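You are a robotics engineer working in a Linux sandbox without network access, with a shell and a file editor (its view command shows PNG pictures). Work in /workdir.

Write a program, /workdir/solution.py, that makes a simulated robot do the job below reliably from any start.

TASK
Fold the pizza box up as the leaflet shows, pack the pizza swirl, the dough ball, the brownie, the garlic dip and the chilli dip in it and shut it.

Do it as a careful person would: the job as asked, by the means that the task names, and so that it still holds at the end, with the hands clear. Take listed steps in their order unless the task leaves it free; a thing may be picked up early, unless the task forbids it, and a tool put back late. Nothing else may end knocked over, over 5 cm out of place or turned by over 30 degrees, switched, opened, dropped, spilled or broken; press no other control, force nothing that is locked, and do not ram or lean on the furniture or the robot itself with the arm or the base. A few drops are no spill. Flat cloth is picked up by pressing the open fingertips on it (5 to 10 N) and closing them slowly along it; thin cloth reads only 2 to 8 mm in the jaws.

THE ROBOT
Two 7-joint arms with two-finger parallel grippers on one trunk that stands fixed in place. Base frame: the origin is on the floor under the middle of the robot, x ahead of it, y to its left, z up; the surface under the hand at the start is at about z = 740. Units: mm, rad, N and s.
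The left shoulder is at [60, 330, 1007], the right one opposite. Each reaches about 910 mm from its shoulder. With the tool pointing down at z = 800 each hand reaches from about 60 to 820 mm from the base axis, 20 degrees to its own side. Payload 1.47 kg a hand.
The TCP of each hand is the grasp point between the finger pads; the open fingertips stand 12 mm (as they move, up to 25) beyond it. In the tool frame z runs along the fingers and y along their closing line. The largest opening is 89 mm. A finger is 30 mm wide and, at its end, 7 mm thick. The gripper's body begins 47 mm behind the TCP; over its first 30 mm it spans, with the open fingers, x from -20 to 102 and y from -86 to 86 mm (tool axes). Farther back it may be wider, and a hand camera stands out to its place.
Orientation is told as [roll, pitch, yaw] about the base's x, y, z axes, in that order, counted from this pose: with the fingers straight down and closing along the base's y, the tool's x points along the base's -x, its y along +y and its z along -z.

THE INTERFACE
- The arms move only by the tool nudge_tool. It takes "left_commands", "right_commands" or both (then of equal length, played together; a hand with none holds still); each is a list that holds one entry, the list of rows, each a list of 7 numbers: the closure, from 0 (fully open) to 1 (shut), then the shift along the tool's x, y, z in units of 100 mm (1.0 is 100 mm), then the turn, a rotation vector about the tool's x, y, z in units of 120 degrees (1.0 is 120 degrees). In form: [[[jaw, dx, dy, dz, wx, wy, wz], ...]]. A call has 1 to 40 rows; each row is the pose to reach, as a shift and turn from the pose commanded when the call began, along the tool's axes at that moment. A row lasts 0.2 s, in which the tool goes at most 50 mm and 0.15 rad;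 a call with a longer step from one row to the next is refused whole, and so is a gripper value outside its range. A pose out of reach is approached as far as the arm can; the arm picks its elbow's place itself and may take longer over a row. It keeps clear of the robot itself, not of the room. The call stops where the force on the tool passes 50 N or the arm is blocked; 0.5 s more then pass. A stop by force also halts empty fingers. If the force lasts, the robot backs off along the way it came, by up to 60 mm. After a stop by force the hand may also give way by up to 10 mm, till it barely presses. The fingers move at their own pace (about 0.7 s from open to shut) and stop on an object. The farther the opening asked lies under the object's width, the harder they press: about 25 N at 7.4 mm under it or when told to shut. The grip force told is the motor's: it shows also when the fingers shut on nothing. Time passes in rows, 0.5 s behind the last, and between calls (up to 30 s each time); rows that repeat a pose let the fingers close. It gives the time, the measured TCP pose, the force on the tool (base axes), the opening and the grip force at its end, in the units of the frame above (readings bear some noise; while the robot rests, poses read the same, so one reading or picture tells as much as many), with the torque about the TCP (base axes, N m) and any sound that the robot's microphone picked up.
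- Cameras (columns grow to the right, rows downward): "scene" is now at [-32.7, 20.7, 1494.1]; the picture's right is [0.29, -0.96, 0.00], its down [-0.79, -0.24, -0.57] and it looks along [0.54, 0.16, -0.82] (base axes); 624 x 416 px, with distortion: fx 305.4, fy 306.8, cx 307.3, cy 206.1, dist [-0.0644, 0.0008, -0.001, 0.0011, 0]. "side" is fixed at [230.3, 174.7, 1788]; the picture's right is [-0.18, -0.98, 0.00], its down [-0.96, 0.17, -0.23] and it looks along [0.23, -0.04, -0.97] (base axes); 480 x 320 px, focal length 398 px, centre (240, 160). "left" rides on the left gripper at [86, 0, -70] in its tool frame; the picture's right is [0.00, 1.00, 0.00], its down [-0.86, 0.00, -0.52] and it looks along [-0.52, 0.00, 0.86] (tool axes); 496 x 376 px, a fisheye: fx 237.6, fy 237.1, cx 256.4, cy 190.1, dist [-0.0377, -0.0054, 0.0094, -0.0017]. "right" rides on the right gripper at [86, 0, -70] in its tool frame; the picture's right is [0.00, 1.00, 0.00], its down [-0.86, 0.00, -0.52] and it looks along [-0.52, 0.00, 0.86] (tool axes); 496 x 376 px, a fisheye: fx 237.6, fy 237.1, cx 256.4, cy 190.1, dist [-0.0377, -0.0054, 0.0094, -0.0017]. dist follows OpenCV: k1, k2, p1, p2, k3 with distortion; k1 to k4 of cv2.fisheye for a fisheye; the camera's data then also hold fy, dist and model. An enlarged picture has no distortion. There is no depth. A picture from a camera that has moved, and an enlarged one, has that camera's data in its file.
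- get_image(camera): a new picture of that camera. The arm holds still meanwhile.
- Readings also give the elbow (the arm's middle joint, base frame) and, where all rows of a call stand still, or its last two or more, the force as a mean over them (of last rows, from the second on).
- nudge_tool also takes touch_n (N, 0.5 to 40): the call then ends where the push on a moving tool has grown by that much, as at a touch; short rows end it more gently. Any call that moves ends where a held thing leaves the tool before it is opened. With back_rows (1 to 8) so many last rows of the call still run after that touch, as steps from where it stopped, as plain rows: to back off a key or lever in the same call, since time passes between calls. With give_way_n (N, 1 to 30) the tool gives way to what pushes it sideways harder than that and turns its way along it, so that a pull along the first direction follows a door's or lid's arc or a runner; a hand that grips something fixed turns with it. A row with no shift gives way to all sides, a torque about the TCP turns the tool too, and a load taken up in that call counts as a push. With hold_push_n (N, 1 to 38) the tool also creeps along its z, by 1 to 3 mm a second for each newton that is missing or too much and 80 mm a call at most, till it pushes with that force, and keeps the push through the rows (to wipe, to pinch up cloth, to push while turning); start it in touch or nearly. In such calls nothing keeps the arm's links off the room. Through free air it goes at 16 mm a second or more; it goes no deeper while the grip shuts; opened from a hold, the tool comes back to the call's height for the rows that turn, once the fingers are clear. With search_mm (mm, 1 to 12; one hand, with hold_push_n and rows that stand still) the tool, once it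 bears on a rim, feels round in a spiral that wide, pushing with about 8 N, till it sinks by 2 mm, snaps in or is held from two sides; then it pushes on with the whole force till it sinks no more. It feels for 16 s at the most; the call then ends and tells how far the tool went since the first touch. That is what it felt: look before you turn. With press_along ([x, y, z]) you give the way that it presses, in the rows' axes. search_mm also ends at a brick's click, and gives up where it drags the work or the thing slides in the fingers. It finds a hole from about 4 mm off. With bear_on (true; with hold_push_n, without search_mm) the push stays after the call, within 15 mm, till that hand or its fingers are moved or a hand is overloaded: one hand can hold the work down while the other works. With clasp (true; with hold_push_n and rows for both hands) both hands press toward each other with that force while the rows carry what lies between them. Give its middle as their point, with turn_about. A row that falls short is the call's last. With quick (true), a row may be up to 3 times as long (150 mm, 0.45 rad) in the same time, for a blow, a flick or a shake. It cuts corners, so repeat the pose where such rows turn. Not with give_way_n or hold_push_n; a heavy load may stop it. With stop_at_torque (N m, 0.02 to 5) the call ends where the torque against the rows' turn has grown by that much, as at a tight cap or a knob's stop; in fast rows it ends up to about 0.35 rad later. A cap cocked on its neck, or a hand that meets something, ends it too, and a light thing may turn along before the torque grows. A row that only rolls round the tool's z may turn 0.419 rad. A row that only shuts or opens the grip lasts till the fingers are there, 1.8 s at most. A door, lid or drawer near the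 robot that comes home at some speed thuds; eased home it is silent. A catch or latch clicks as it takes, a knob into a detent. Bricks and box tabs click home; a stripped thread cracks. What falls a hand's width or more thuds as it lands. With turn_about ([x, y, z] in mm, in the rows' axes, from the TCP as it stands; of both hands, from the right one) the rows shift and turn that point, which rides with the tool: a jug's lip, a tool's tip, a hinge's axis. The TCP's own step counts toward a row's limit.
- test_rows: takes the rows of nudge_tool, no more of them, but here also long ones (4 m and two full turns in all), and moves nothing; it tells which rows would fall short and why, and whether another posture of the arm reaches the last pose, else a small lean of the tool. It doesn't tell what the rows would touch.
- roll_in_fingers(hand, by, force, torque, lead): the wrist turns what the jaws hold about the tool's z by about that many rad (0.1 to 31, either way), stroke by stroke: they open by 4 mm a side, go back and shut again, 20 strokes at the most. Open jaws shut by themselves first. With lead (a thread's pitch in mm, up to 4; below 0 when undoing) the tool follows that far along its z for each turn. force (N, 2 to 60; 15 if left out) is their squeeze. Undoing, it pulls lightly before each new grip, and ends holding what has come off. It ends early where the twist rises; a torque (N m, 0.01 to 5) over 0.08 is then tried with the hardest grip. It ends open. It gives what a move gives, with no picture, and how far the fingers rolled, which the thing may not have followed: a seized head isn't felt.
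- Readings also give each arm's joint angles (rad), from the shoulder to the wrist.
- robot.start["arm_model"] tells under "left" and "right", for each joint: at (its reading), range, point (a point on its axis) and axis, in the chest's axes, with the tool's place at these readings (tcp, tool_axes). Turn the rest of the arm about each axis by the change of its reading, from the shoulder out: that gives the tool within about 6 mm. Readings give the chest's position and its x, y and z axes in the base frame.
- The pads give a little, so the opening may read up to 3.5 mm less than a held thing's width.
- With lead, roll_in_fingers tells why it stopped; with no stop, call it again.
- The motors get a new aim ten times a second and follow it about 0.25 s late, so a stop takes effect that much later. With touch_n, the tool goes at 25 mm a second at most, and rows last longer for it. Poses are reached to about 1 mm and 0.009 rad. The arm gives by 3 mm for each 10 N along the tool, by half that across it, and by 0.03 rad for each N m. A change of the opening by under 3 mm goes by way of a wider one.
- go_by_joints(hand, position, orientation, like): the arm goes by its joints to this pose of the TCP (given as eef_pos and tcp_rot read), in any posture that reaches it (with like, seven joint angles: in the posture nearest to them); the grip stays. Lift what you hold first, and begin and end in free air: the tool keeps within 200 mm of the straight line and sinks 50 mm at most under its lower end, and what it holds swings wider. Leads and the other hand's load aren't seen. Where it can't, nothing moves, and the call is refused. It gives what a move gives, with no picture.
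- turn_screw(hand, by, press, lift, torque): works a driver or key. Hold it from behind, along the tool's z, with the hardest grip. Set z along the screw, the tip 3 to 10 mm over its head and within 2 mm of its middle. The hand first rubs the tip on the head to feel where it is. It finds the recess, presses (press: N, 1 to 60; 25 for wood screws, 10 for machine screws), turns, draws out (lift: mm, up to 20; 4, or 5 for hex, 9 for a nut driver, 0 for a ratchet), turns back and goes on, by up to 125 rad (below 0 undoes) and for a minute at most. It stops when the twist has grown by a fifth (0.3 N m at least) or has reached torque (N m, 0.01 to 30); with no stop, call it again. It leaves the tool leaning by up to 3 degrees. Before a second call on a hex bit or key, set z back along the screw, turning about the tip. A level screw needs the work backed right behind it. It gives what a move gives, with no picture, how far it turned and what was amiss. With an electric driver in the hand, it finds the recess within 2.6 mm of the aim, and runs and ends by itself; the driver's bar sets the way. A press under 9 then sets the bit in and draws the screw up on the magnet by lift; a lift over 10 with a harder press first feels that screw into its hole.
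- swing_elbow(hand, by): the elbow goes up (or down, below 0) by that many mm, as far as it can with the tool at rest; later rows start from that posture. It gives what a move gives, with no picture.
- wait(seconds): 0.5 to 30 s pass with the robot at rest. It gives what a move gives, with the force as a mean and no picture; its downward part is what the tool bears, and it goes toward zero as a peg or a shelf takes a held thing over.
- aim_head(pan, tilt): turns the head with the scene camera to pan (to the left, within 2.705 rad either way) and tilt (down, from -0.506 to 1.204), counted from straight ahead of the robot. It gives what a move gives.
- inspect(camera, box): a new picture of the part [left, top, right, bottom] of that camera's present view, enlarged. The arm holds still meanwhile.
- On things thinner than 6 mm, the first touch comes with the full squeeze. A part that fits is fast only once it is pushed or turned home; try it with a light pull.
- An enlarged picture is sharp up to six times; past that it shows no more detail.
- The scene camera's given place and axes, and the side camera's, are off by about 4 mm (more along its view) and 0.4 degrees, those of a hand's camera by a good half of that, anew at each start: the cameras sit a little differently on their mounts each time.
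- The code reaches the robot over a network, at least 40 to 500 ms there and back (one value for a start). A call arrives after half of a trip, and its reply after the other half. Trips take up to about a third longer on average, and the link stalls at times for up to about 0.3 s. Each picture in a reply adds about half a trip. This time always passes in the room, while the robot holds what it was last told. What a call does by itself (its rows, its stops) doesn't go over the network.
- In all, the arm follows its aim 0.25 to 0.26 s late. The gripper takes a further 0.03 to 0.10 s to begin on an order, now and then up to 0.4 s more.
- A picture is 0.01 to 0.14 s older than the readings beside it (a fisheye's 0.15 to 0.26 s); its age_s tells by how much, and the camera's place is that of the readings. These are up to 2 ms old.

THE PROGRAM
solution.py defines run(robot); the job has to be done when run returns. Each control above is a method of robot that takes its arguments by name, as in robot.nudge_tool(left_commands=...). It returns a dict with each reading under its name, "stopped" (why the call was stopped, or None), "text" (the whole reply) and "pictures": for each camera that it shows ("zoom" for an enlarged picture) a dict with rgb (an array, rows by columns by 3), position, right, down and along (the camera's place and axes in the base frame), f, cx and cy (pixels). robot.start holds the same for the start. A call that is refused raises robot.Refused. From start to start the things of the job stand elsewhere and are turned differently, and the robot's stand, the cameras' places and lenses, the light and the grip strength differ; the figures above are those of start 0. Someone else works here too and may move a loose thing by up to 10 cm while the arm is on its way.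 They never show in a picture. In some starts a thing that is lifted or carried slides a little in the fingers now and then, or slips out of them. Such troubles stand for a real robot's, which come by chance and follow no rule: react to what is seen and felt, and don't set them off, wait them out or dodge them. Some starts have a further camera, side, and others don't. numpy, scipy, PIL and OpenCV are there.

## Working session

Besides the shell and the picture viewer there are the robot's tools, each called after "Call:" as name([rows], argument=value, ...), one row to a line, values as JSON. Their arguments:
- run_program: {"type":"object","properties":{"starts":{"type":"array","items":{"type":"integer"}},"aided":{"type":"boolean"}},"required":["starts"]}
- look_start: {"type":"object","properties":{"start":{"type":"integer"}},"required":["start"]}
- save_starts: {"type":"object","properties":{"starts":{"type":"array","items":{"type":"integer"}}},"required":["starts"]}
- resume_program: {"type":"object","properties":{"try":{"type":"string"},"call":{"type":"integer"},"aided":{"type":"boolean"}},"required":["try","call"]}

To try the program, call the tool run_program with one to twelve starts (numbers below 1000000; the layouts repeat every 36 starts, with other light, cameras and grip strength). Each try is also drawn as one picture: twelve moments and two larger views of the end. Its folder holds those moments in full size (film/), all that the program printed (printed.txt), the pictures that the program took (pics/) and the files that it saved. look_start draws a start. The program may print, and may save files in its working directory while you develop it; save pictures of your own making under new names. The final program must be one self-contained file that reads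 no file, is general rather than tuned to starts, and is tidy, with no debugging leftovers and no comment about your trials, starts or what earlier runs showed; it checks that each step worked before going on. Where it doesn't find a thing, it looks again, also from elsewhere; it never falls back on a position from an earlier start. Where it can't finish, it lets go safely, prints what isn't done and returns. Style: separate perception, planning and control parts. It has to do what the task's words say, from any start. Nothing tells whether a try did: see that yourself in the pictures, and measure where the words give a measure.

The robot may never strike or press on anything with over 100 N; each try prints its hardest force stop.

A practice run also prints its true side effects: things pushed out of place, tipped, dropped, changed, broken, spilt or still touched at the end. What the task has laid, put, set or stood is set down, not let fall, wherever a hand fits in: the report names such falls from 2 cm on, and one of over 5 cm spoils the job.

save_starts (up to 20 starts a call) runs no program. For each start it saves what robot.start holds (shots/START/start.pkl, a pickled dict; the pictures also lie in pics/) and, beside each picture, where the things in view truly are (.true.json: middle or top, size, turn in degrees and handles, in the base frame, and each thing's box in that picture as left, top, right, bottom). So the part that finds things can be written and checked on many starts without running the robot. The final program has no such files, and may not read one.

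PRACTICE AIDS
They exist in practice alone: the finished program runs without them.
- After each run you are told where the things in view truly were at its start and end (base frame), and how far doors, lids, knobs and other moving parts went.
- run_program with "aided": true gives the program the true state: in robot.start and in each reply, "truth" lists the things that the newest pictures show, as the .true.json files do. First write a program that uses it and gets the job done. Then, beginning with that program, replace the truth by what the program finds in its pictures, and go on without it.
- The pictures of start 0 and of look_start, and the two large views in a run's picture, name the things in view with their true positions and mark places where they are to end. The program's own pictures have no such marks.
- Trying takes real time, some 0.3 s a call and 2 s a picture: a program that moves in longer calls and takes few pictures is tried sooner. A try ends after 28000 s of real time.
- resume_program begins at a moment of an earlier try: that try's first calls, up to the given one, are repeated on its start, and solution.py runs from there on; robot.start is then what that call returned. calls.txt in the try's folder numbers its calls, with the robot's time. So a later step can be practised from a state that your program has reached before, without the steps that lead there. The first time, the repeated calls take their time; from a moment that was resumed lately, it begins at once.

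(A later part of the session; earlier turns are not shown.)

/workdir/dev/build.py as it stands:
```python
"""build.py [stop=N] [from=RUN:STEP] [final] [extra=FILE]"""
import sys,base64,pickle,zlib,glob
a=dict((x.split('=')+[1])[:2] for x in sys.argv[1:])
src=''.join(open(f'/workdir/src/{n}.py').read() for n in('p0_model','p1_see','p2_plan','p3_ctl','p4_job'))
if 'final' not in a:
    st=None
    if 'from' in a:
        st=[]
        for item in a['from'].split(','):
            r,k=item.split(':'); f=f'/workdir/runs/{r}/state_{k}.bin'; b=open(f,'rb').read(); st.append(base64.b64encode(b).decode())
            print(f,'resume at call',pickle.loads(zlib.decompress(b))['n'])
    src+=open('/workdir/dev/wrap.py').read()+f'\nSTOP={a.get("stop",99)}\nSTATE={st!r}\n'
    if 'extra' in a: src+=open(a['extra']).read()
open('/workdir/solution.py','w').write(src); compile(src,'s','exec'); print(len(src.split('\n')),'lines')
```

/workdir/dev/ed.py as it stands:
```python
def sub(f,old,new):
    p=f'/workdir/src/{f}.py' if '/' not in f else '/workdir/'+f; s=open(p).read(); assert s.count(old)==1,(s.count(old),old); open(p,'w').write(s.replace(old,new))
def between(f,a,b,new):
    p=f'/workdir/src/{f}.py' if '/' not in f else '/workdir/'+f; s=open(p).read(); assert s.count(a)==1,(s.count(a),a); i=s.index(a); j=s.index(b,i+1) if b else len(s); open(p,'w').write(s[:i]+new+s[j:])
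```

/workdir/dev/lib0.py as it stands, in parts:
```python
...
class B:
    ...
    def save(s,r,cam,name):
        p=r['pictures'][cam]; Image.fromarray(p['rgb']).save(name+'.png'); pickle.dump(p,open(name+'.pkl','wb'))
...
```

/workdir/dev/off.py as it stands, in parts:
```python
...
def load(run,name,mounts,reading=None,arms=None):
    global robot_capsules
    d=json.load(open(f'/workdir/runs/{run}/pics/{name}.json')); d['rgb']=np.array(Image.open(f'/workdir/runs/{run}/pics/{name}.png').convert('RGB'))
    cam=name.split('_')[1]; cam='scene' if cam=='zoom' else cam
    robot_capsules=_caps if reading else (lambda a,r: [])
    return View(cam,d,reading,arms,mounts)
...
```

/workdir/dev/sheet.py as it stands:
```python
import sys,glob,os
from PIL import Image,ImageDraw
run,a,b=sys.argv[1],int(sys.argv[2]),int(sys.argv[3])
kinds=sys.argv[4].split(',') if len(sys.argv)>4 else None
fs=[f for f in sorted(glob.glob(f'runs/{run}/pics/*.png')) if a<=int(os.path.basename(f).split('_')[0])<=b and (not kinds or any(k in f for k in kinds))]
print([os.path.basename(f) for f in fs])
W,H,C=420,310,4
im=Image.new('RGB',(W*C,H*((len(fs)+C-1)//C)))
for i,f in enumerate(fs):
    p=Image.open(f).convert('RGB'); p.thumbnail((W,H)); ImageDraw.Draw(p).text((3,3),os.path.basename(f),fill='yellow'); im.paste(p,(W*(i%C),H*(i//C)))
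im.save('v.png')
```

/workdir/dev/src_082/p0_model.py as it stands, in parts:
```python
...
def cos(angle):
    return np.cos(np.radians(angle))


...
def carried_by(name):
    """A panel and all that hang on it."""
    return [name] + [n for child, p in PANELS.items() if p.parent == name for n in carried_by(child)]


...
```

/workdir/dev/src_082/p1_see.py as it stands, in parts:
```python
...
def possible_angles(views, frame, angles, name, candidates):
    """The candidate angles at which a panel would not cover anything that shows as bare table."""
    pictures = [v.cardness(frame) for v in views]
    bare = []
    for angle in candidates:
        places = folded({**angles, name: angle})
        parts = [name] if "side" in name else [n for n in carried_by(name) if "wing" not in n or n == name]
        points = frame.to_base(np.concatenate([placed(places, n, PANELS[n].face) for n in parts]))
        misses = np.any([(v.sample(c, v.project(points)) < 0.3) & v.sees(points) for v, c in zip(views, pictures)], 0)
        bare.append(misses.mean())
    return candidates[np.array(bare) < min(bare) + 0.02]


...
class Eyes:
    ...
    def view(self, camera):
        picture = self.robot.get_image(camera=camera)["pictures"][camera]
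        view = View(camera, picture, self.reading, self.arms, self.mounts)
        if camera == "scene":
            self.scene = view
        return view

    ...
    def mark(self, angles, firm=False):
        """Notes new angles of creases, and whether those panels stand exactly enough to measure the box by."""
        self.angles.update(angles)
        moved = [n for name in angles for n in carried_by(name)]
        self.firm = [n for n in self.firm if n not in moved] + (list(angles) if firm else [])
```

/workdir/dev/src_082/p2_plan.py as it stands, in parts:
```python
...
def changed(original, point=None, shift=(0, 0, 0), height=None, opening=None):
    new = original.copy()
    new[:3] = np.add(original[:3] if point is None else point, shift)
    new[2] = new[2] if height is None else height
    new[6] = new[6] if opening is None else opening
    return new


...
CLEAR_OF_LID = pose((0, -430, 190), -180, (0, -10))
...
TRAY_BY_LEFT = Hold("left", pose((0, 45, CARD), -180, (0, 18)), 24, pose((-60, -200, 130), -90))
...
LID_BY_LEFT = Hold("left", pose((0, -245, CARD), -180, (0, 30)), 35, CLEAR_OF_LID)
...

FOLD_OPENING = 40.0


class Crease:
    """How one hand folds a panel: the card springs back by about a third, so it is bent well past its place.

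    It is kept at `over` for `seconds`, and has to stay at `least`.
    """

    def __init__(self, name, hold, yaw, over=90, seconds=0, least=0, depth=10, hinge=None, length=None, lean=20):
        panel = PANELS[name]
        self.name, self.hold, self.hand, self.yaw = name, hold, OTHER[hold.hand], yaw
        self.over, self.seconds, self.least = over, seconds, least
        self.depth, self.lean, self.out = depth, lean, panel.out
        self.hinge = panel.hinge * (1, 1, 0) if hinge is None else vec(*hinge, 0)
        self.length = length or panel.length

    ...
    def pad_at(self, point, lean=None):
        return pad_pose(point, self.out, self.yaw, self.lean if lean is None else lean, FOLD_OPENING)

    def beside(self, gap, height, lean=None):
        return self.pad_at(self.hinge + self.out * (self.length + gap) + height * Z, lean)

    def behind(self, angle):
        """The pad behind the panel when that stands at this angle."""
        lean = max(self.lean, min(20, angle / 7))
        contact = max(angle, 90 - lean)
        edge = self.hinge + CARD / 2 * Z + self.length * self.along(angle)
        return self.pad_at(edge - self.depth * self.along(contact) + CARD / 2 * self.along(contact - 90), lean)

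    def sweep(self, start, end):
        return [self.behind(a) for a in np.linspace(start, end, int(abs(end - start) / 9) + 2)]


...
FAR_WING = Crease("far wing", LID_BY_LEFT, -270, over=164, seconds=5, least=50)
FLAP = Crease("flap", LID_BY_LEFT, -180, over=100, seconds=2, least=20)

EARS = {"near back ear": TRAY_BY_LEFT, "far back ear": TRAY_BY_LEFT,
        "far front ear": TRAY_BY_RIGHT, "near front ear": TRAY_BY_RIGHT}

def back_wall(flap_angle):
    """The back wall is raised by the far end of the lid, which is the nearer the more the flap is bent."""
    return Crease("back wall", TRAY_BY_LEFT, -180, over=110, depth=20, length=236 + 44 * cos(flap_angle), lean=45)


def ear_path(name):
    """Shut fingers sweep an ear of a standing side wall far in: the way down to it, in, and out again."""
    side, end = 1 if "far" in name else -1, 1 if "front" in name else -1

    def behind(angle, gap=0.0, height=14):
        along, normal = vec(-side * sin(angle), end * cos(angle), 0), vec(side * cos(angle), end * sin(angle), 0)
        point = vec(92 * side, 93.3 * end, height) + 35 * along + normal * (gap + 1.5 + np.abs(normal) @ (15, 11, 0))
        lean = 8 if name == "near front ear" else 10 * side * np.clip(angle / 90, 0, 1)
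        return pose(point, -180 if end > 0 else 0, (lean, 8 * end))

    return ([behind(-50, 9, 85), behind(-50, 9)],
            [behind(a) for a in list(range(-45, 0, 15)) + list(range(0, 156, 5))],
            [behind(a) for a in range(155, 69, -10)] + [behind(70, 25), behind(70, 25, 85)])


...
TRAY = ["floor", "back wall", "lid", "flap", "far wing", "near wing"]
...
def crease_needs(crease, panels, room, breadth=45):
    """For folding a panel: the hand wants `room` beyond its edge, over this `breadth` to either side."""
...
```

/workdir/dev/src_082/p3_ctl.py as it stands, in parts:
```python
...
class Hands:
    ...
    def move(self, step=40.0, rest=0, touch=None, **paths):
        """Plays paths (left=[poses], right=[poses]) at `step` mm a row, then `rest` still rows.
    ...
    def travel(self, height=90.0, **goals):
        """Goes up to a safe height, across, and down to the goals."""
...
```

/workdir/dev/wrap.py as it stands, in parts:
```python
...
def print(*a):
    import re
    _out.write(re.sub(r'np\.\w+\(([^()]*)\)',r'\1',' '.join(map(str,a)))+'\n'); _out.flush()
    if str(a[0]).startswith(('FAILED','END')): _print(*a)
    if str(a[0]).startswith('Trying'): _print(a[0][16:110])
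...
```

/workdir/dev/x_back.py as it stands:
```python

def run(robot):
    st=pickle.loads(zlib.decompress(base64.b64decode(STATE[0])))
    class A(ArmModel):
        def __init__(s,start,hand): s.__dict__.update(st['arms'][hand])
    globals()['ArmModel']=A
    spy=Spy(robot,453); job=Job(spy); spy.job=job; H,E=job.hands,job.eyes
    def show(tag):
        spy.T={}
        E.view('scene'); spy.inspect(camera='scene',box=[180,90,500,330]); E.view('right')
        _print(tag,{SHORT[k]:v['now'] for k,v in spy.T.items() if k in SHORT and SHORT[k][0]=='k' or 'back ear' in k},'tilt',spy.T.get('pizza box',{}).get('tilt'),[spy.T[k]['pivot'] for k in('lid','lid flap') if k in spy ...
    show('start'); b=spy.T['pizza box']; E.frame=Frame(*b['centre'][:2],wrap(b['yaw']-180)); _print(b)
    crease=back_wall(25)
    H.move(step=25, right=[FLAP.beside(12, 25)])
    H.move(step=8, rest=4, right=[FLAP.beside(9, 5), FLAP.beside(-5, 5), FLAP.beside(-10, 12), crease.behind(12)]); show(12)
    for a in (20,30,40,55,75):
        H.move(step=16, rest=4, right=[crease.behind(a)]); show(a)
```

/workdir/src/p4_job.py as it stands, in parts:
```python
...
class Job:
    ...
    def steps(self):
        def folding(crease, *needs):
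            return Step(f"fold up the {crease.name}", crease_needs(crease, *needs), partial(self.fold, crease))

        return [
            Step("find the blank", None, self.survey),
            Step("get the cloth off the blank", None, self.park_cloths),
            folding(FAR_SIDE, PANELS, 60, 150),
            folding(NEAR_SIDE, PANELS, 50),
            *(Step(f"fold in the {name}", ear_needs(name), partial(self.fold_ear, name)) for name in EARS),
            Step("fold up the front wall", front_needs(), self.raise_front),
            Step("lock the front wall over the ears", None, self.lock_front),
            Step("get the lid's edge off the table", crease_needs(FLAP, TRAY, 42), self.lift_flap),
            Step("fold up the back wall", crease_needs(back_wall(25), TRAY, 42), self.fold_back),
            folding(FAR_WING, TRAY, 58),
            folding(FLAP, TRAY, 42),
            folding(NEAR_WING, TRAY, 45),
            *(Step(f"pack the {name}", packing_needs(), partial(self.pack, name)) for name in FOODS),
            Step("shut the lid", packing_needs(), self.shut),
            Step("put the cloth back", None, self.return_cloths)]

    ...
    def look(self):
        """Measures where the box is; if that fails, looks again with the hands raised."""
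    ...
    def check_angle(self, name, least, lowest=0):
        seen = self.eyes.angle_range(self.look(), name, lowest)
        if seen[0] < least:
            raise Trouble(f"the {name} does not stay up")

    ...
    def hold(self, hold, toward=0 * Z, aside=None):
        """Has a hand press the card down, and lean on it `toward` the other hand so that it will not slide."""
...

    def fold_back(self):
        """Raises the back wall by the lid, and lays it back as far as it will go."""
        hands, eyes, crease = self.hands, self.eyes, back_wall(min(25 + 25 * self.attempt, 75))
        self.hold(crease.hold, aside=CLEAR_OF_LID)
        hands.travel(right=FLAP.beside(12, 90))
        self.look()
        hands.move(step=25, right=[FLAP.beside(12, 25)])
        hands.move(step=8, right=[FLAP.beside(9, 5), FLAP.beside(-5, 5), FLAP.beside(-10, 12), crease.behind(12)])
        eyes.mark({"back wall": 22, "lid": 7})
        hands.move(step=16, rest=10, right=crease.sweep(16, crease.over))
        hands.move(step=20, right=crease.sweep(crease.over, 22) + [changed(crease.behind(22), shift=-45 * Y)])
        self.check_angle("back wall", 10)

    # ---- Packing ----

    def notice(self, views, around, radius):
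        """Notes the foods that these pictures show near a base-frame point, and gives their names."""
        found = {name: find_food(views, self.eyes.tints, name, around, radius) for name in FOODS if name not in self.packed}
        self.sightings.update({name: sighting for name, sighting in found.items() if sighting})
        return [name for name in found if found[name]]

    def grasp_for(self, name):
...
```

Call:
resume_program(try="082_start140", call=453, aided=true)

```text
start 140: the program ran to its end; ended at 781 s after 28 calls; force stops 1, the hardest at 50 N; side effects: red towel was pushed out of place; yellow cloth was pushed out of place; pizza box flap is still touched; pizza box roll is still touched; picture: runs/083_start140/film.png
truly, at the start (base frame, mm): pizza box middle [482.0, 163.0, 741.0], turned 177.0 degrees; pizza swirl middle [474.0, 575.0, 761.0], turned -85.0 degrees; pizza box inside top [482.0, 161.0, 743.0], turned 177.0 degrees; dough ball middle [379.0, 567.0, 764.0], turned -45.0 degrees; brownie middle [285.0, 559.0, 760.0], turned -77.0 degrees; garlic dip middle [434.0, 493.0, 762.0], turned 95.0 degrees; chilli dip middle [338.0, 486.0, 762.0], turned 115.0 degrees; pizza box back wall middle [476.0, 40.0, 742.0], turned to 0.1 degrees (shut 90.0, open 0.0); pizza box right back ear middle [358.0, 46.0, 742.0], turned to 0.0 degrees (shut 90.0, open 0.0); pizza box lid middle [469.0, -78.0, 743.0], turned to 0.7 degrees (shut 90.0, open 0.0); pizza box left back ear middle [593.0, 34.0, 741.0], turned to 0.0 degrees (shut 90.0, open 0.0); pizza box right lid wing middle [361.0, -76.0, 743.0], turned to -0.0 degrees (shut 90.0, open 0.0); pizza box right side middle [364.0, 169.0, 741.0], turned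 to 0.0 degrees (shut 90.0, open 0.0); white serving board middle [383.0, 527.0, 745.0], turned 95.0 degrees; pizza box left lid wing middle [577.0, -87.0, 743.0], turned to -0.0 degrees (shut 90.0, open 0.0); pizza box left side middle [600.0, 157.0, 741.0], turned to 0.0 degrees (shut 90.0, open 0.0)
truly, at the end (base frame, mm): pizza box middle [425.0, 157.0, 744.0], turned -179.0 degrees; pizza swirl middle [474.0, 575.0, 761.0], turned -85.0 degrees; pizza box inside top [425.0, 156.0, 745.0], turned -179.0 degrees; dough ball middle [379.0, 567.0, 764.0], turned -45.0 degrees; brownie middle [285.0, 559.0, 760.0], turned -77.0 degrees; garlic dip middle [434.0, 493.0, 762.0], turned 95.0 degrees; chilli dip middle [338.0, 486.0, 762.0], turned 115.0 degrees; pizza box lid flap middle [429.0, -7.0, 985.0], turned to 36.7 degrees (shut 90.0, open 0.0); pizza box inner wall middle [424.0, 247.0, 768.0], turned to 85.8 degrees (shut 90.0, open 0.0); pizza box front wall middle [423.0, 255.0, 768.0], turned to 89.5 degrees (shut 90.0, open 0.0); pizza box wall top middle [423.0, 252.0, 794.0], turned to 93.4 degrees (shut 90.0, open 0.0); pizza box right front ear middle [361.0, 250.0, 768.0], turned to 89.6 degrees (shut 90.0, open 0.0); pizza box left front ear middle [486.0, 252.0, 768.0], turned to 89.6 degrees (shut 90.0, open 0.0); pizza box right side middle [334.0, 156.0, 770.0], turned to 90.2 degrees (shut 90.0, open 0.0); pizza box left side middle [517.0, 160.0, 770.0], turned to 90.2 degrees (shut 90.0, open 0.0); pizza box lid middle [429.0, 5.0, 876.0], turned to 25.8 degrees (shut 90.0, open 0.0)
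truly, parts that move: pizza box back wall turns from 90 (shut) to 0 (open) degrees: 0.1 at the start, -2.7 to 0.6 on the way, -0 at the end; pizza box right back ear turns from 90 (shut) to 0 (open) degrees: 0 at the start, -50 to 153.6 on the way, 89.7 at the end; pizza box lid turns from 90 (shut) to 0 (open) degrees: 0.7 at the start, -0.5 to 25.8 on the way, 25.8 at the end; pizza box left back ear turns from 90 (shut) to 0 (open) degrees: 0 at the start, -68.3 to 155.3 on the way, 86.9 at the end; pizza box right lid wing turns from 90 (shut) to 0 (open) degrees: -0 at the start, -0 to 0.3 on the way, 0.3 at the end; pizza box right side turns from 90 (shut) to 0 (open) degrees: 0 at the start, 0 to 152.4 on the way, 90.2 at the end; pizza box left lid wing turns from 90 (shut) to 0 (open) degrees: -0 at the start, -0 to 6.2 on the way, 0.6 at the end; pizza box left side turns from 90 (shut) to 0 (open) degrees: 0 at the start, 0 to 158 on the way, 90.2 at the end
start {'k3': 31.3, 'Nbe': 89.7} tilt 1 [[433.0, -175.0, 741.0]] [0.  0.5 0.1] [-1.3 -1.5 24.5]
{'name': 'pizza box', 'centre': [426.0, 157.0, 742.0], 'size': [183.0, 193.0, 3.0], 'yaw': -179.0, 'tilt': 1, 'foot_top_z': [740.0, 745.0]}
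12 {'k3': 37.1, 'k2': 2.8} tilt 1 [[429.0, 8.0, 747.0], [433.0, -174.0, 765.0]] [ 0.2 -0.4 -0.1] [-0.   0.5 23.8]
20 {'k3': 35.9, 'k2': 6.7} tilt 1 [[429.0, 8.0, 753.0], [432.0, -169.0, 799.0]] [ 0.2 -0.4 -0.2] [ 0.1  1.3 24. ]
30 {'k3': 36.6, 'k2': 11.8} tilt 2 [[428.0, 9.0, 762.0], [432.0, -155.0, 843.0]] [ 0.3 -1.5 -0. ] [ 0.5  2.  23.5]
40 {'k3': 37.2, 'k2': 16.0} tilt 2 [[428.0, 12.0, 769.0], [431.0, -132.0, 883.0]] [-0.4 -1.1  0.2] [ 0.5  1.8 24. ]
55 {'k3': 37.1, 'k2': 21.8} tilt 2 [[428.0, 17.0, 778.0], [430.0, -86.0, 929.0]] [ 0.2 -0.6 -0.1] [ 0.4  2.1 23.8]
75 {'k3': 36.7, 'k2': 25.8} tilt 1 [[428.0, 27.0, 787.0], [429.0, -16.0, 965.0]] [ 0.1 -0.9  0.2] [ 0.2  1.6 24.1]
```

```bash
cd /workdir && python dev/sheet.py 083_start140 0 999 zoom
```

```text
['504_zoom.png', '509_zoom.png', '513_zoom.png', '517_zoom.png', '521_zoom.png', '525_zoom.png', '529_zoom.png']
```

View /workdir/v.png

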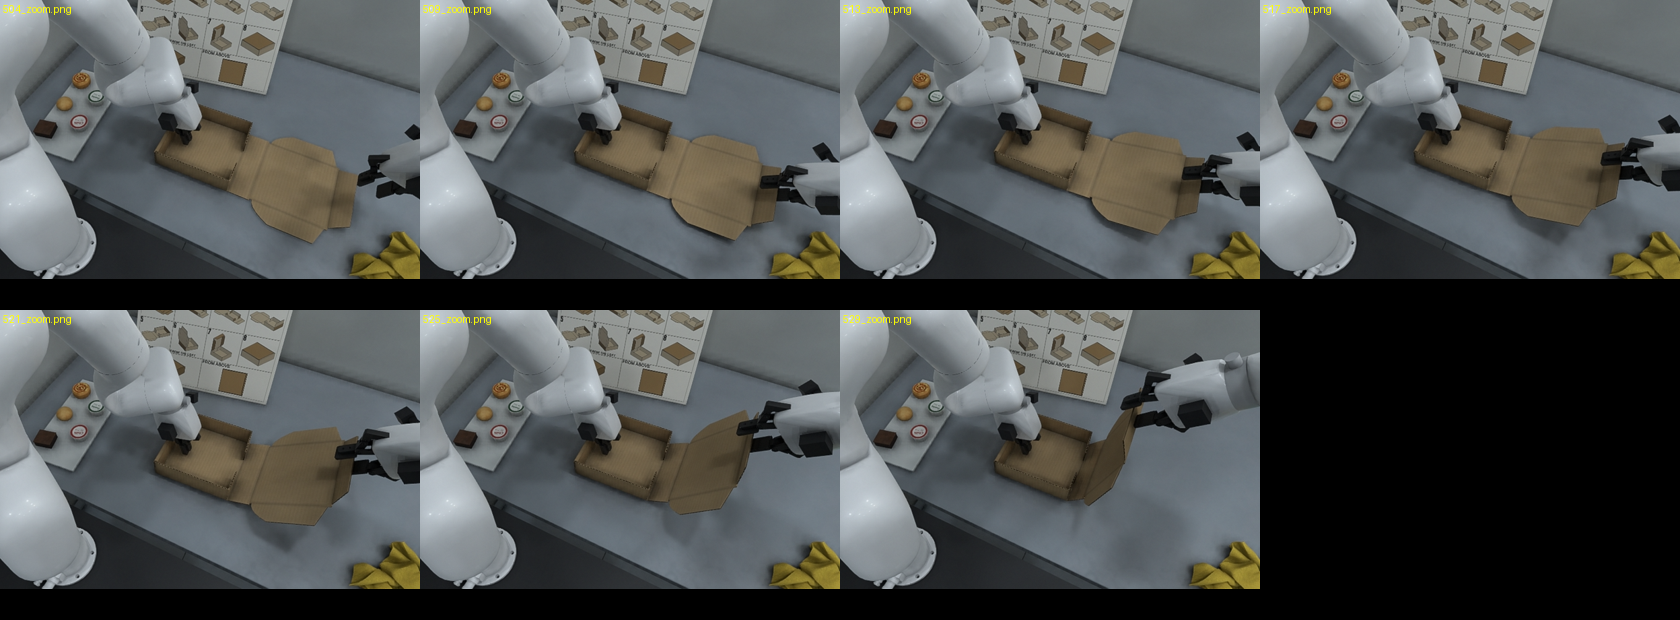

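```bash
cd /workdir && python - <<'E'
s=open('dev/x_back.py').read()
s=s[:s.index("    crease=back_wall(25)")]
s=s.replace("E.view('right')\n","E.view('right'); spy.inspect(camera='scene',box=[335,200,410,260])\n")
s+='''    crease=back_wall(25)
    H.move(step=25, right=[FLAP.beside(12, 25)])
    H.move(step=8, right=[FLAP.beside(9, 5), FLAP.beside(-5, 5), FLAP.beside(-10, 12), crease.behind(12)])
    H.move(step=16, rest=10, right=crease.sweep(16, crease.over)); show('top')
    H.move(step=20, right=crease.sweep(crease.over, 22) + [changed(crease.behind(22), shift=-45 * Y)]); show('back')
'''
open('dev/x_back.py','w').write(s)
E
python dev/build.py from=080_start32:11 extra=dev/x_back.py
```

```text
/workdir/runs/080_start32/state_11.bin resume at call 367
2022 lines
```

Call:
resume_program(try="082_start140", call=453, aided=true)

```text
start 140: the program ran to its end; ended at 783 s after 17 calls; force stops 0; side effects: red towel was pushed out of place; yellow cloth was pushed out of place; pizza box roll is still touched; picture: runs/084_start140/film.png
truly, at the start (base frame, mm): pizza box middle [482.0, 163.0, 741.0], turned 177.0 degrees; pizza swirl middle [474.0, 575.0, 761.0], turned -85.0 degrees; pizza box inside top [482.0, 161.0, 743.0], turned 177.0 degrees; dough ball middle [379.0, 567.0, 764.0], turned -45.0 degrees; brownie middle [285.0, 559.0, 760.0], turned -77.0 degrees; garlic dip middle [434.0, 493.0, 762.0], turned 95.0 degrees; chilli dip middle [338.0, 486.0, 762.0], turned 115.0 degrees; pizza box back wall middle [476.0, 40.0, 742.0], turned to 0.1 degrees (shut 90.0, open 0.0); pizza box right back ear middle [358.0, 46.0, 742.0], turned to 0.0 degrees (shut 90.0, open 0.0); pizza box lid middle [469.0, -78.0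, 743.0], turned to 0.7 degrees (shut 90.0, open 0.0); pizza box left back ear middle [593.0, 34.0, 741.0], turned to 0.0 degrees (shut 90.0, open 0.0); pizza box right lid wing middle [361.0, -76.0, 743.0], turned to -0.0 degrees (shut 90.0, open 0.0); pizza box right side middle [364.0, 169.0, 741.0], turned to 0.0 degrees (shut 90.0, open 0.0); white serving board middle [383.0, 527.0, 745.0], turned 95.0 degrees; pizza box left lid wing middle [577.0, -87.0, 743.0], turned to -0.0 degrees (shut 90.0, open 0.0); pizza box left side middle [600.0, 157.0, 741.0], turned to 0.0 degrees (shut 90.0, open 0.0)
truly, at the end (base frame, mm): pizza box middle [425.0, 157.0, 742.0], turned -179.0 degrees; pizza swirl middle [474.0, 575.0, 761.0], turned -85.0 degrees; pizza box inside top [426.0, 155.0, 743.0], turned -179.0 degrees; dough ball middle [379.0, 567.0, 764.0], turned -45.0 degrees; brownie middle [285.0, 559.0, 760.0], turned -77.0 degrees; garlic dip middle [434.0, 493.0, 762.0], turned 95.0 degrees; chilli dip middle [338.0, 486.0, 762.0], turned 115.0 degrees; pizza box inner wall middle [424.0, 247.0, 768.0], turned to 85.7 degrees (shut 90.0, open 0.0); pizza box front wall middle [423.0, 254.0, 768.0], turned to 89.5 degrees (shut 90.0, open 0.0); pizza box wall top middle [423.0, 251.0, 794.0], turned to 93.5 degrees (shut 90.0, open 0.0); pizza box lid flap middle [433.0, -186.0, 802.0], turned to 30.8 degrees (shut 90.0, open 0.0); pizza box left front ear middle [486.0, 252.0, 768.0], turned to 89.6 degrees (shut 90.0, open 0.0); pizza box right side middle [334.0, 155.0, 768.0], turned to 90.2 degrees (shut 90.0, open 0.0); pizza box left side middle [517.0, 159.0, 768.0], turned to 90.2 degrees (shut 90.0, open 0.0); pizza box right back ear middle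 [365.0, 63.0, 768.0], turned to 89.7 degrees (shut 90.0, open 0.0); pizza box left back ear middle [490.0, 64.0, 768.0], turned to 86.9 degrees (shut 90.0, open 0.0)
truly, parts that move: pizza box back wall turns from 90 (shut) to 0 (open) degrees: 0.1 at the start, 0.1 to 0.8 on the way, 0.8 at the end; pizza box right back ear turns from 90 (shut) to 0 (open) degrees: 0 at the start, 0 to 89.7 on the way, 89.7 at the end; pizza box lid turns from 90 (shut) to 0 (open) degrees: 0.7 at the start, -0 to 2.8 on the way, 2.8 at the end; pizza box left back ear turns from 90 (shut) to 0 (open) degrees: 0 at the start, 0 to 86.9 on the way, 86.9 at the end; pizza box right lid wing turns from 90 (shut) to 0 (open) degrees: -0 at the start, -0 to -0 on the way, -0 at the end; pizza box right side turns from 90 (shut) to 0 (open) degrees: 0 at the start, 0 to 90.2 on the way, 90.2 at the end; pizza box left lid wing turns from 90 (shut) to 0 (open) degrees: -0 at the start, -0 to -0 on the way, -0 at the end; pizza box left side turns from 90 (shut) to 0 (open) degrees: 0 at the start, 0 to 90.2 on the way, 90.2 at the end
start {'k3': 31.3, 'Nbe': 89.7, 'Fbe': 86.9} tilt 1 [[433.0, -175.0, 741.0]] [0.  0.5 0.1] [-1.3 -1.5 24.5]
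{'name': 'pizza box', 'centre': [426.0, 157.0, 742.0], 'size': [183.0, 193.0, 3.0], 'yaw': -179.0, 'tilt': 1, 'foot_top_z': [740.0, 745.0]}
top {'Nbe': 89.7, 'Fbe': 86.9, 'k1': 0.8} tilt 0 [] [ 0.1 -0.2  0.1] [ 0.2 -1.3 23.8]
back {'k3': 30.8, 'Nbe': 89.7, 'Fbe': 86.9} tilt 0 [[432.0, -170.0, 787.0]] [0.2 0.2 0. ] [ 1.3 -0.4 23.3]
```

```bash
cd /workdir && python dev/sheet.py 084_start140 0 999
```

```text
['504_scene.png', '505_zoom.png', '506_right.png', '507_zoom.png', '512_scene.png', '513_zoom.png', '514_right.png', '515_zoom.png', '517_scene.png', '518_zoom.png', '519_right.png', '520_zoom.png']
```

View /workdir/v.png

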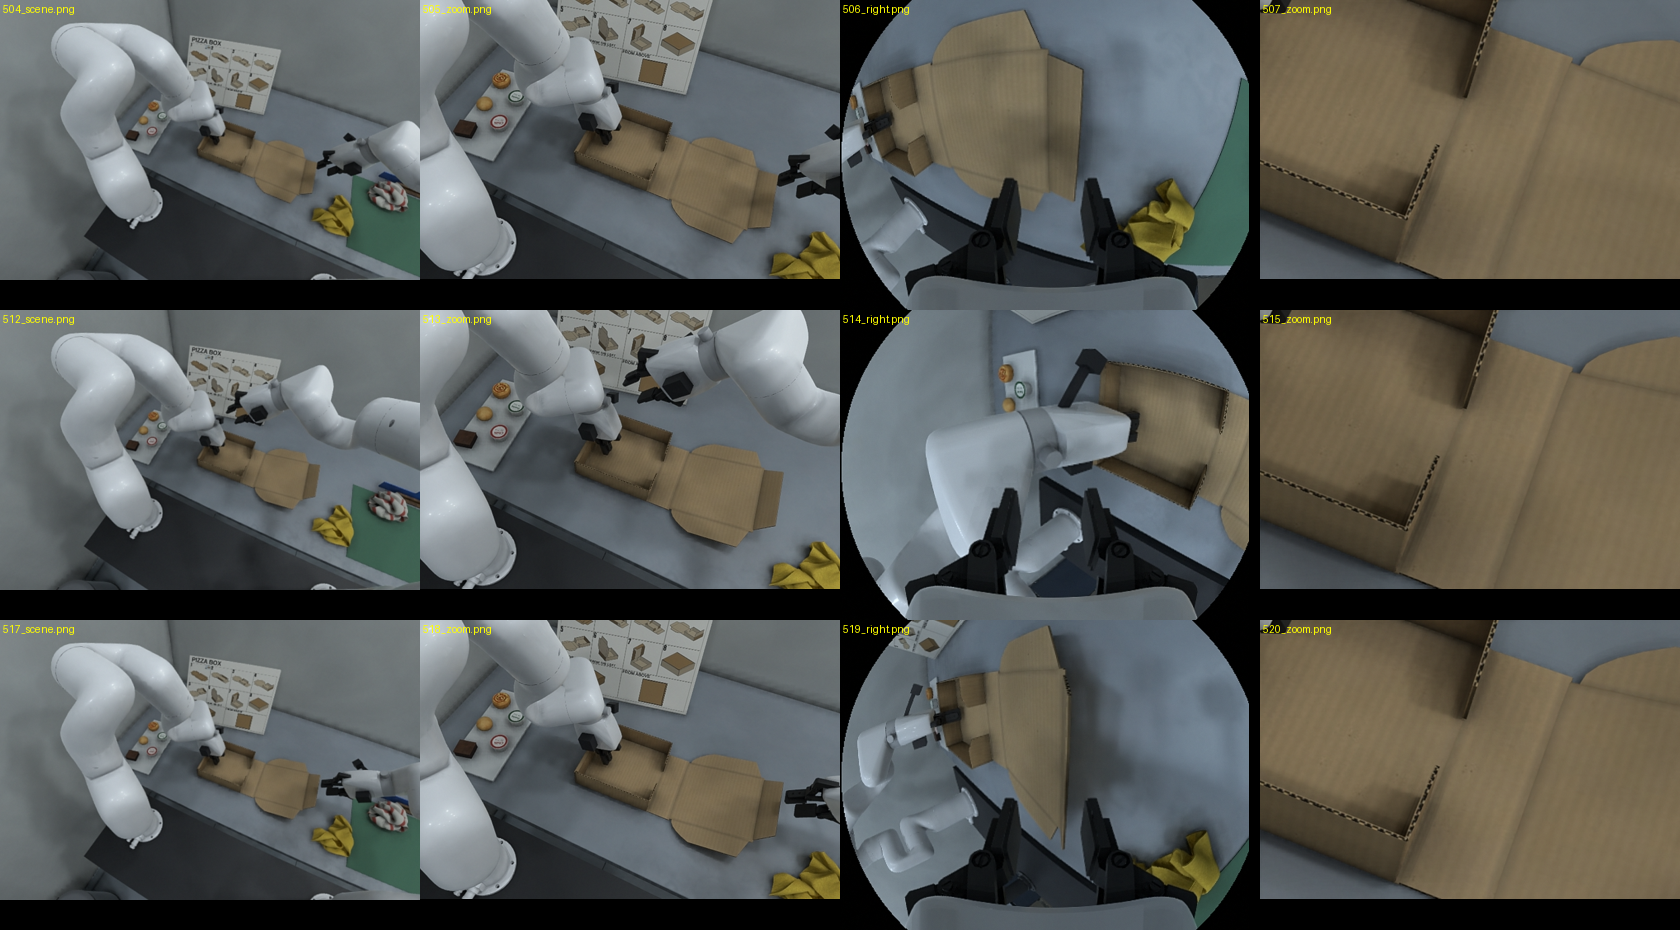

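```bash
cd /workdir && python - <<'E'
exec(open('/workdir/dev/ed.py').read())
sub('p2_plan','''FOLD_OPENING = 40.0


class Crease:''','''class Crease:''')
sub('p2_plan','''depth=10, hinge=None, length=None, lean=20):''','''depth=10, hinge=None, length=None, lean=20, opening=40):''')
sub('p2_plan','''        self.depth, self.lean, self.out = depth, lean, panel.out''','''        self.depth, self.lean, self.opening, self.out = depth, lean, opening, panel.out''')
sub('p2_plan','''else lean, FOLD_OPENING)''','''else lean, self.opening)''')
sub('p2_plan','''length=236 + 44 * cos(flap_angle), lean=45)''','''length=236 + 44 * cos(flap_angle), lean=45, opening=75)''')
s=open('dev/x_back.py').read()
s=s[:s.index("    crease=back_wall(25)")]
s+='''    crease=back_wall(55)
    H.move(right=[crease.beside(30,90,20)])
    H.move(step=25, right=[crease.beside(30, 25,20)])
    H.move(step=8, right=[crease.beside(27, 5,20), crease.beside(12, 6,30), crease.beside(0, 12,40), crease.behind(12)]); show('in')
    H.move(step=16, rest=10, right=crease.sweep(16, crease.over)); show('top')
    H.move(step=20, right=crease.sweep(crease.over, 22) + [changed(crease.behind(22), shift=-60 * Y)]); show('back')
'''
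open('dev/x_back.py','w').write(s)
E
grep -n FOLD_OPENING src/*; python dev/build.py from=080_start32:11 extra=dev/x_back.py
python - <<'E'
import pickle,glob,numpy as np
for d in sorted(glob.glob('/workdir/runs/07[34]_*')+glob.glob('/workdir/runs/080_*')):
    try: L=pickle.load(open(d+'/looks.pkl','rb'))
    except: continue
    o=[]
    for l in L:
        if 'flap' in l['angles'] and l['angles'].get('back wall',0)<40 and 'lid flap' in l['truth'] and 'front wall' in l['angles']:
            o.append((l['angles'].get('back wall'),round(l['truth']['lid flap']['pivot'][2]-741),round(l['truth']['lid flap']['now'])))
    a=[x for x in o if x[0] is None]; b=[x for x in o if x[0]]
    if a and b: print(d[-12:],'flap before',a[-1][2],'lid end after sweep',b[0][1],b[1][1],'before shut',b[-1][1:])
E
```

```text
/workdir/runs/080_start32/state_11.bin resume at call 367
2020 lines
/073_start36 flap before 22 lid end after sweep 98 99 before shut (98, 52)
/073_start40 flap before 22 lid end after sweep 96 97 before shut (96, 51)
/073_start42 flap before 22 lid end after sweep 97 97 before shut (97, 52)
/073_start44 flap before 21 lid end after sweep 98 99 before shut (98, 52)
/073_start45 flap before 21 lid end after sweep 98 98 before shut (99, 52)
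/073_start46 flap before 21 lid end after sweep 99 100 before shut (100, 52)
/073_start47 flap before 22 lid end after sweep 96 95 before shut (95, 52)
/073_start50 flap before 22 lid end after sweep 98 98 before shut (99, 52)
/073_start52 flap before 22 lid end after sweep 100 101 before shut (99, 52)
/073_start53 flap before 22 lid end after sweep 96 98 before shut (97, 53)
/073_start61 flap before 22 lid end after sweep 100 100 before shut (99, 53)
/073_start70 flap before 22 lid end after sweep 99 100 before shut (99, 53)
074_start101 flap before 22 lid end after sweep 99 101 before shut (99, 53)
074_start102 flap before 22 lid end after sweep 98 99 before shut (97, 51)
074_start103 flap before 22 lid end after sweep 99 100 before shut (99, 52)
074_start105 flap before 22 lid end after sweep 99 100 before shut (99, 53)
074_start106 flap before 23 lid end after sweep 97 98 before shut (98, 52)
074_start107 flap before 23 lid end after sweep 99 99 before shut (99, 52)
/074_start92 flap before 22 lid end after sweep 98 98 before shut (97, 52)
/074_start94 flap before 22 lid end after sweep 99 100 before shut (99, 53)
/074_start95 flap before 22 lid end after sweep 98 103 before shut (101, 53)
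/074_start96 flap before 22 lid end after sweep 98 101 before shut (100, 52)
/074_start98 flap before 22 lid end after sweep 97 99 before shut (97, 53)
/080_start19 flap before 21 lid end after sweep 97 97 before shut (97, 51)
/080_start21 flap before 23 lid end after sweep 99 99 before shut (106, 53)
/080_start27 flap before 33 lid end after sweep 84 84 before shut (2, 28)
/080_start32 flap before 28 lid end after sweep 34 34 before shut (32, 37)
```

Call:
resume_program(try="082_start140", call=453, aided=true)

```text
start 140: the program ran to its end; ended at 785 s after 22 calls; force stops 0; side effects: red towel was pushed out of place; yellow cloth was pushed out of place; pizza box flap is still touched; pizza box roll is still touched; picture: runs/085_start140/film.png
truly, at the start (base frame, mm): pizza box middle [482.0, 163.0, 741.0], turned 177.0 degrees; pizza swirl middle [474.0, 575.0, 761.0], turned -85.0 degrees; pizza box inside top [482.0, 161.0, 743.0], turned 177.0 degrees; dough ball middle [379.0, 567.0, 764.0], turned -45.0 degrees; brownie middle [285.0, 559.0, 760.0], turned -77.0 degrees; garlic dip middle [434.0, 493.0, 762.0], turned 95.0 degrees; chilli dip middle [338.0, 486.0, 762.0], turned 115.0 degrees; pizza box back wall middle [476.0, 40.0, 742.0], turned to 0.1 degrees (shut 90.0, open 0.0); pizza box right back ear middle [358.0, 46.0, 742.0], turned to 0.0 degrees (shut 90.0, open 0.0); pizza box lid middle [469.0, -78.0, 743.0], turned to 0.7 degrees (shut 90.0, open 0.0); pizza box left back ear middle [593.0, 34.0, 741.0], turned to 0.0 degrees (shut 90.0, open 0.0); pizza box right lid wing middle [361.0, -76.0, 743.0], turned to -0.0 degrees (shut 90.0, open 0.0); pizza box right side middle [364.0, 169.0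, 741.0], turned to 0.0 degrees (shut 90.0, open 0.0); white serving board middle [383.0, 527.0, 745.0], turned 95.0 degrees; pizza box left lid wing middle [577.0, -87.0, 743.0], turned to -0.0 degrees (shut 90.0, open 0.0); pizza box left side middle [600.0, 157.0, 741.0], turned to 0.0 degrees (shut 90.0, open 0.0)
truly, at the end (base frame, mm): pizza box middle [426.0, 157.0, 741.0], turned -179.0 degrees; pizza swirl middle [474.0, 575.0, 761.0], turned -85.0 degrees; pizza box inside top [426.0, 156.0, 743.0], turned -179.0 degrees; dough ball middle [379.0, 567.0, 764.0], turned -45.0 degrees; brownie middle [285.0, 559.0, 760.0], turned -77.0 degrees; garlic dip middle [434.0, 493.0, 762.0], turned 95.0 degrees; chilli dip middle [338.0, 486.0, 762.0], turned 115.0 degrees; pizza box inner wall middle [424.0, 247.0, 768.0], turned to 85.8 degrees (shut 90.0, open 0.0); pizza box front wall middle [423.0, 254.0, 768.0], turned to 89.5 degrees (shut 90.0, open 0.0); pizza box wall top middle [424.0, 251.0, 794.0], turned to 93.4 degrees (shut 90.0, open 0.0); pizza box lid flap middle [433.0, -165.0, 861.0], turned to 26.4 degrees (shut 90.0, open 0.0); pizza box left front ear middle [486.0, 252.0, 768.0], turned to 89.6 degrees (shut 90.0, open 0.0); pizza box right side middle [334.0, 155.0, 768.0], turned to 90.2 degrees (shut 90.0, open 0.0); pizza box left side middle [517.0, 159.0, 768.0], turned to 90.2 degrees (shut 90.0, open 0.0); pizza box lid middle [431.0, -70.0, 803.0], turned to 3.5 degrees (shut 90.0, open 0.0); pizza box right back ear middle [366.0, 63.0, 768.0], turned to 89.9 degrees (shut 90.0, open 0.0)
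truly, parts that move: pizza box back wall turns from 90 (shut) to 0 (open) degrees: 0.1 at the start, 0.1 to 90.5 on the way, 90.5 at the end; pizza box right back ear turns from 90 (shut) to 0 (open) degrees: 0 at the start, 0 to 89.9 on the way, 89.9 at the end; pizza box lid turns from 90 (shut) to 0 (open) degrees: 0.7 at the start, -0 to 23.4 on the way, 3.5 at the end; pizza box left back ear turns from 90 (shut) to 0 (open) degrees: 0 at the start, 0 to 86.9 on the way, 86.9 at the end; pizza box right lid wing turns from 90 (shut) to 0 (open) degrees: -0 at the start, -0 to 0.3 on the way, 0.3 at the end; pizza box right side turns from 90 (shut) to 0 (open) degrees: 0 at the start, 0 to 90.2 on the way, 90.2 at the end; pizza box left lid wing turns from 90 (shut) to 0 (open) degrees: -0 at the start, -0 to -0 on the way, -0 at the end; pizza box left side turns from 90 (shut) to 0 (open) degrees: 0 at the start, 0 to 90.2 on the way, 90.2 at the end
start {'k3': 31.3, 'Nbe': 89.7, 'Fbe': 86.9} tilt 1 [[433.0, -175.0, 741.0]] [0.  0.5 0.1] [-1.3 -1.5 24.5]
{'name': 'pizza box', 'centre': [426.0, 157.0, 742.0], 'size': [183.0, 193.0, 3.0], 'yaw': -179.0, 'tilt': 1, 'foot_top_z': [740.0, 745.0]}
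in {'k3': 36.6, 'k2': 3.5} tilt 1 [[429.0, 8.0, 749.0], [433.0, -174.0, 773.0]] [-0.5 -0.5 -0.2] [ 0.1  0.1 24. ]
top {'k3': 31.8, 'k2': 23.4, 'k1': 90.5} tilt 1 [[428.0, 62.0, 798.0], [426.0, 139.0, 964.0]] [-0.4 -0.6  0.5] [ 0.2  1.1 24. ]
back {'k3': 26.4, 'k2': 3.5, 'Nbe': 89.9} tilt 0 [[429.0, 12.0, 762.0], [432.0, -152.0, 844.0]] [ 0.4 -0.6  0.6] [-0.  -1.2 23.4]
```

```bash
cd /workdir && python - <<'E'
exec(open('/workdir/dev/ed.py').read())
between('p2_plan','def back_wall(flap_angle):','def ear_path(name):','''def back_wall_path():
    """A pad goes deep under the bent flap and raises lid and back wall by it: the way under, up, and down and off."""
    under = [BACK_WALL.beside(*s) for s in ((30, 25, 20), (27, 5, 20), (12, 6, 30), (0, 12, 40))] + [BACK_WALL.behind(12)]
    off = [changed(BACK_WALL.behind(22), shift=s) for s in ((0, -35, 0), (0, -55, 35))]
    return under, BACK_WALL.sweep(16, BACK_WALL.over), BACK_WALL.sweep(BACK_WALL.over, 22) + off


''')
sub('p2_plan','''FLAP = Crease("flap", LID_BY_LEFT, -180, over=100, seconds=2, least=20)
''','''FLAP = Crease("flap", LID_BY_LEFT, -180, over=100, seconds=2, least=20)
BACK_WALL = Crease("back wall", TRAY_BY_LEFT, -180, over=110, least=12, depth=20, length=261, lean=45, opening=75)
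''')
sub('p4_job','crease_needs(back_wall(25), TRAY, 42)','crease_needs(BACK_WALL, TRAY, 57)')
between('p4_job','    def fold_back(self):','    # ---- Packing ----','''    def fold_back(self):
        """Raises the back wall by the lid, and lays it back as far as it will go."""
        hands = self.hands
        under, up, down = back_wall_path()
        self.hold(BACK_WALL.hold, aside=CLEAR_OF_LID)
        hands.travel(right=changed(under[0], height=100))
        self.look()
        hands.move(step=25, right=under[:1])
        hands.move(step=8, right=under[1:])
        self.eyes.mark({"back wall": 22, "lid": 7})
        hands.move(step=16, rest=10, right=up)
        hands.move(step=20, right=down)
        self.check_angle("back wall", BACK_WALL.least)

''')
sub('p1_see','''        parts = [name] if "side" in name else [n for n in carried_by(name) if "wing" not in n or n == name]
''','''        parts = [name] + [n for n in carried_by(name)[1:] if "wall" in n or n == "lid"]
''')
E
grep -n -A6 "^def carried_by" src/p0_model.py; grep -n -B2 -A10 "def back_wall_path" src/p2_plan.py; grep -n -A18 "def fold_back" src/p4_job.py
python - <<'E'
from PIL import Image,ImageDraw
W=Image.new('RGB',(1680,900))
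for i,n in enumerate(('002','017','093','147','209','0')[:5]):
    a=Image.open(f'/workdir/runs/082_start140/pics/{n}_scene.png').convert('RGB').crop((330,140,624,400)).resize((560,450),Image.BICUBIC); ImageDraw.Draw(a).text((3,3),n,fill='yellow'); W.paste(a,(560*(i%3),450*(i//3)))
a=Image.open('/workdir/runs/085_start140/pics/504_scene.png').convert('RGB').crop((330,140,624,400)).resize((560,450),Image.BICUBIC); W.paste(a,(1120,450))
W.save('/workdir/v.png')
E
```

```text
148:def carried_by(name):
149-    """A panel and all that hang on it."""
150-    return [name] + [n for child, p in PANELS.items() if p.parent == name for n in carried_by(child)]
151-
152-
153-Food = namedtuple("Food", "length width height")
154-FOODS = {
121-
122-
123:def back_wall_path():
124-    """A pad goes deep under the bent flap and raises lid and back wall by it: the way under, up, and down and off."""
125-    under = [BACK_WALL.beside(*s) for s in ((30, 25, 20), (27, 5, 20), (12, 6, 30), (0, 12, 40))] + [BACK_WALL.behind(12)]
126-    off = [changed(BACK_WALL.behind(22), shift=s) for s in ((0, -35, 0), (0, -55, 35))]
127-    return under, BACK_WALL.sweep(16, BACK_WALL.over), BACK_WALL.sweep(BACK_WALL.over, 22) + off
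128-
129-
130-def ear_path(name):
131-    """Shut fingers sweep an ear of a standing side wall far in: the way down to it, in, and out again."""
132-    side, end = 1 if "far" in name else -1, 1 if "front" in name else -1
133-
317:    def fold_back(self):
318-        """Raises the back wall by the lid, and lays it back as far as it will go."""
319-        hands = self.hands
320-        under, up, down = back_wall_path()
321-        self.hold(BACK_WALL.hold, aside=CLEAR_OF_LID)
322-        hands.travel(right=changed(under[0], height=100))
323-        self.look()
324-        hands.move(step=25, right=under[:1])
325-        hands.move(step=8, right=under[1:])
326-        self.eyes.mark({"back wall": 22, "lid": 7})
327-        hands.move(step=16, rest=10, right=up)
328-        hands.move(step=20, right=down)
329-        self.check_angle("back wall", BACK_WALL.least)
330-
331-    # ---- Packing ----
332-
333-    def notice(self, views, around, radius):
334-        """Notes the foods that these pictures show near a base-frame point, and gives their names."""
335-        found = {name: find_food(views, self.eyes.tints, name, around, radius) for name in FOODS if name not in self.packed}
```

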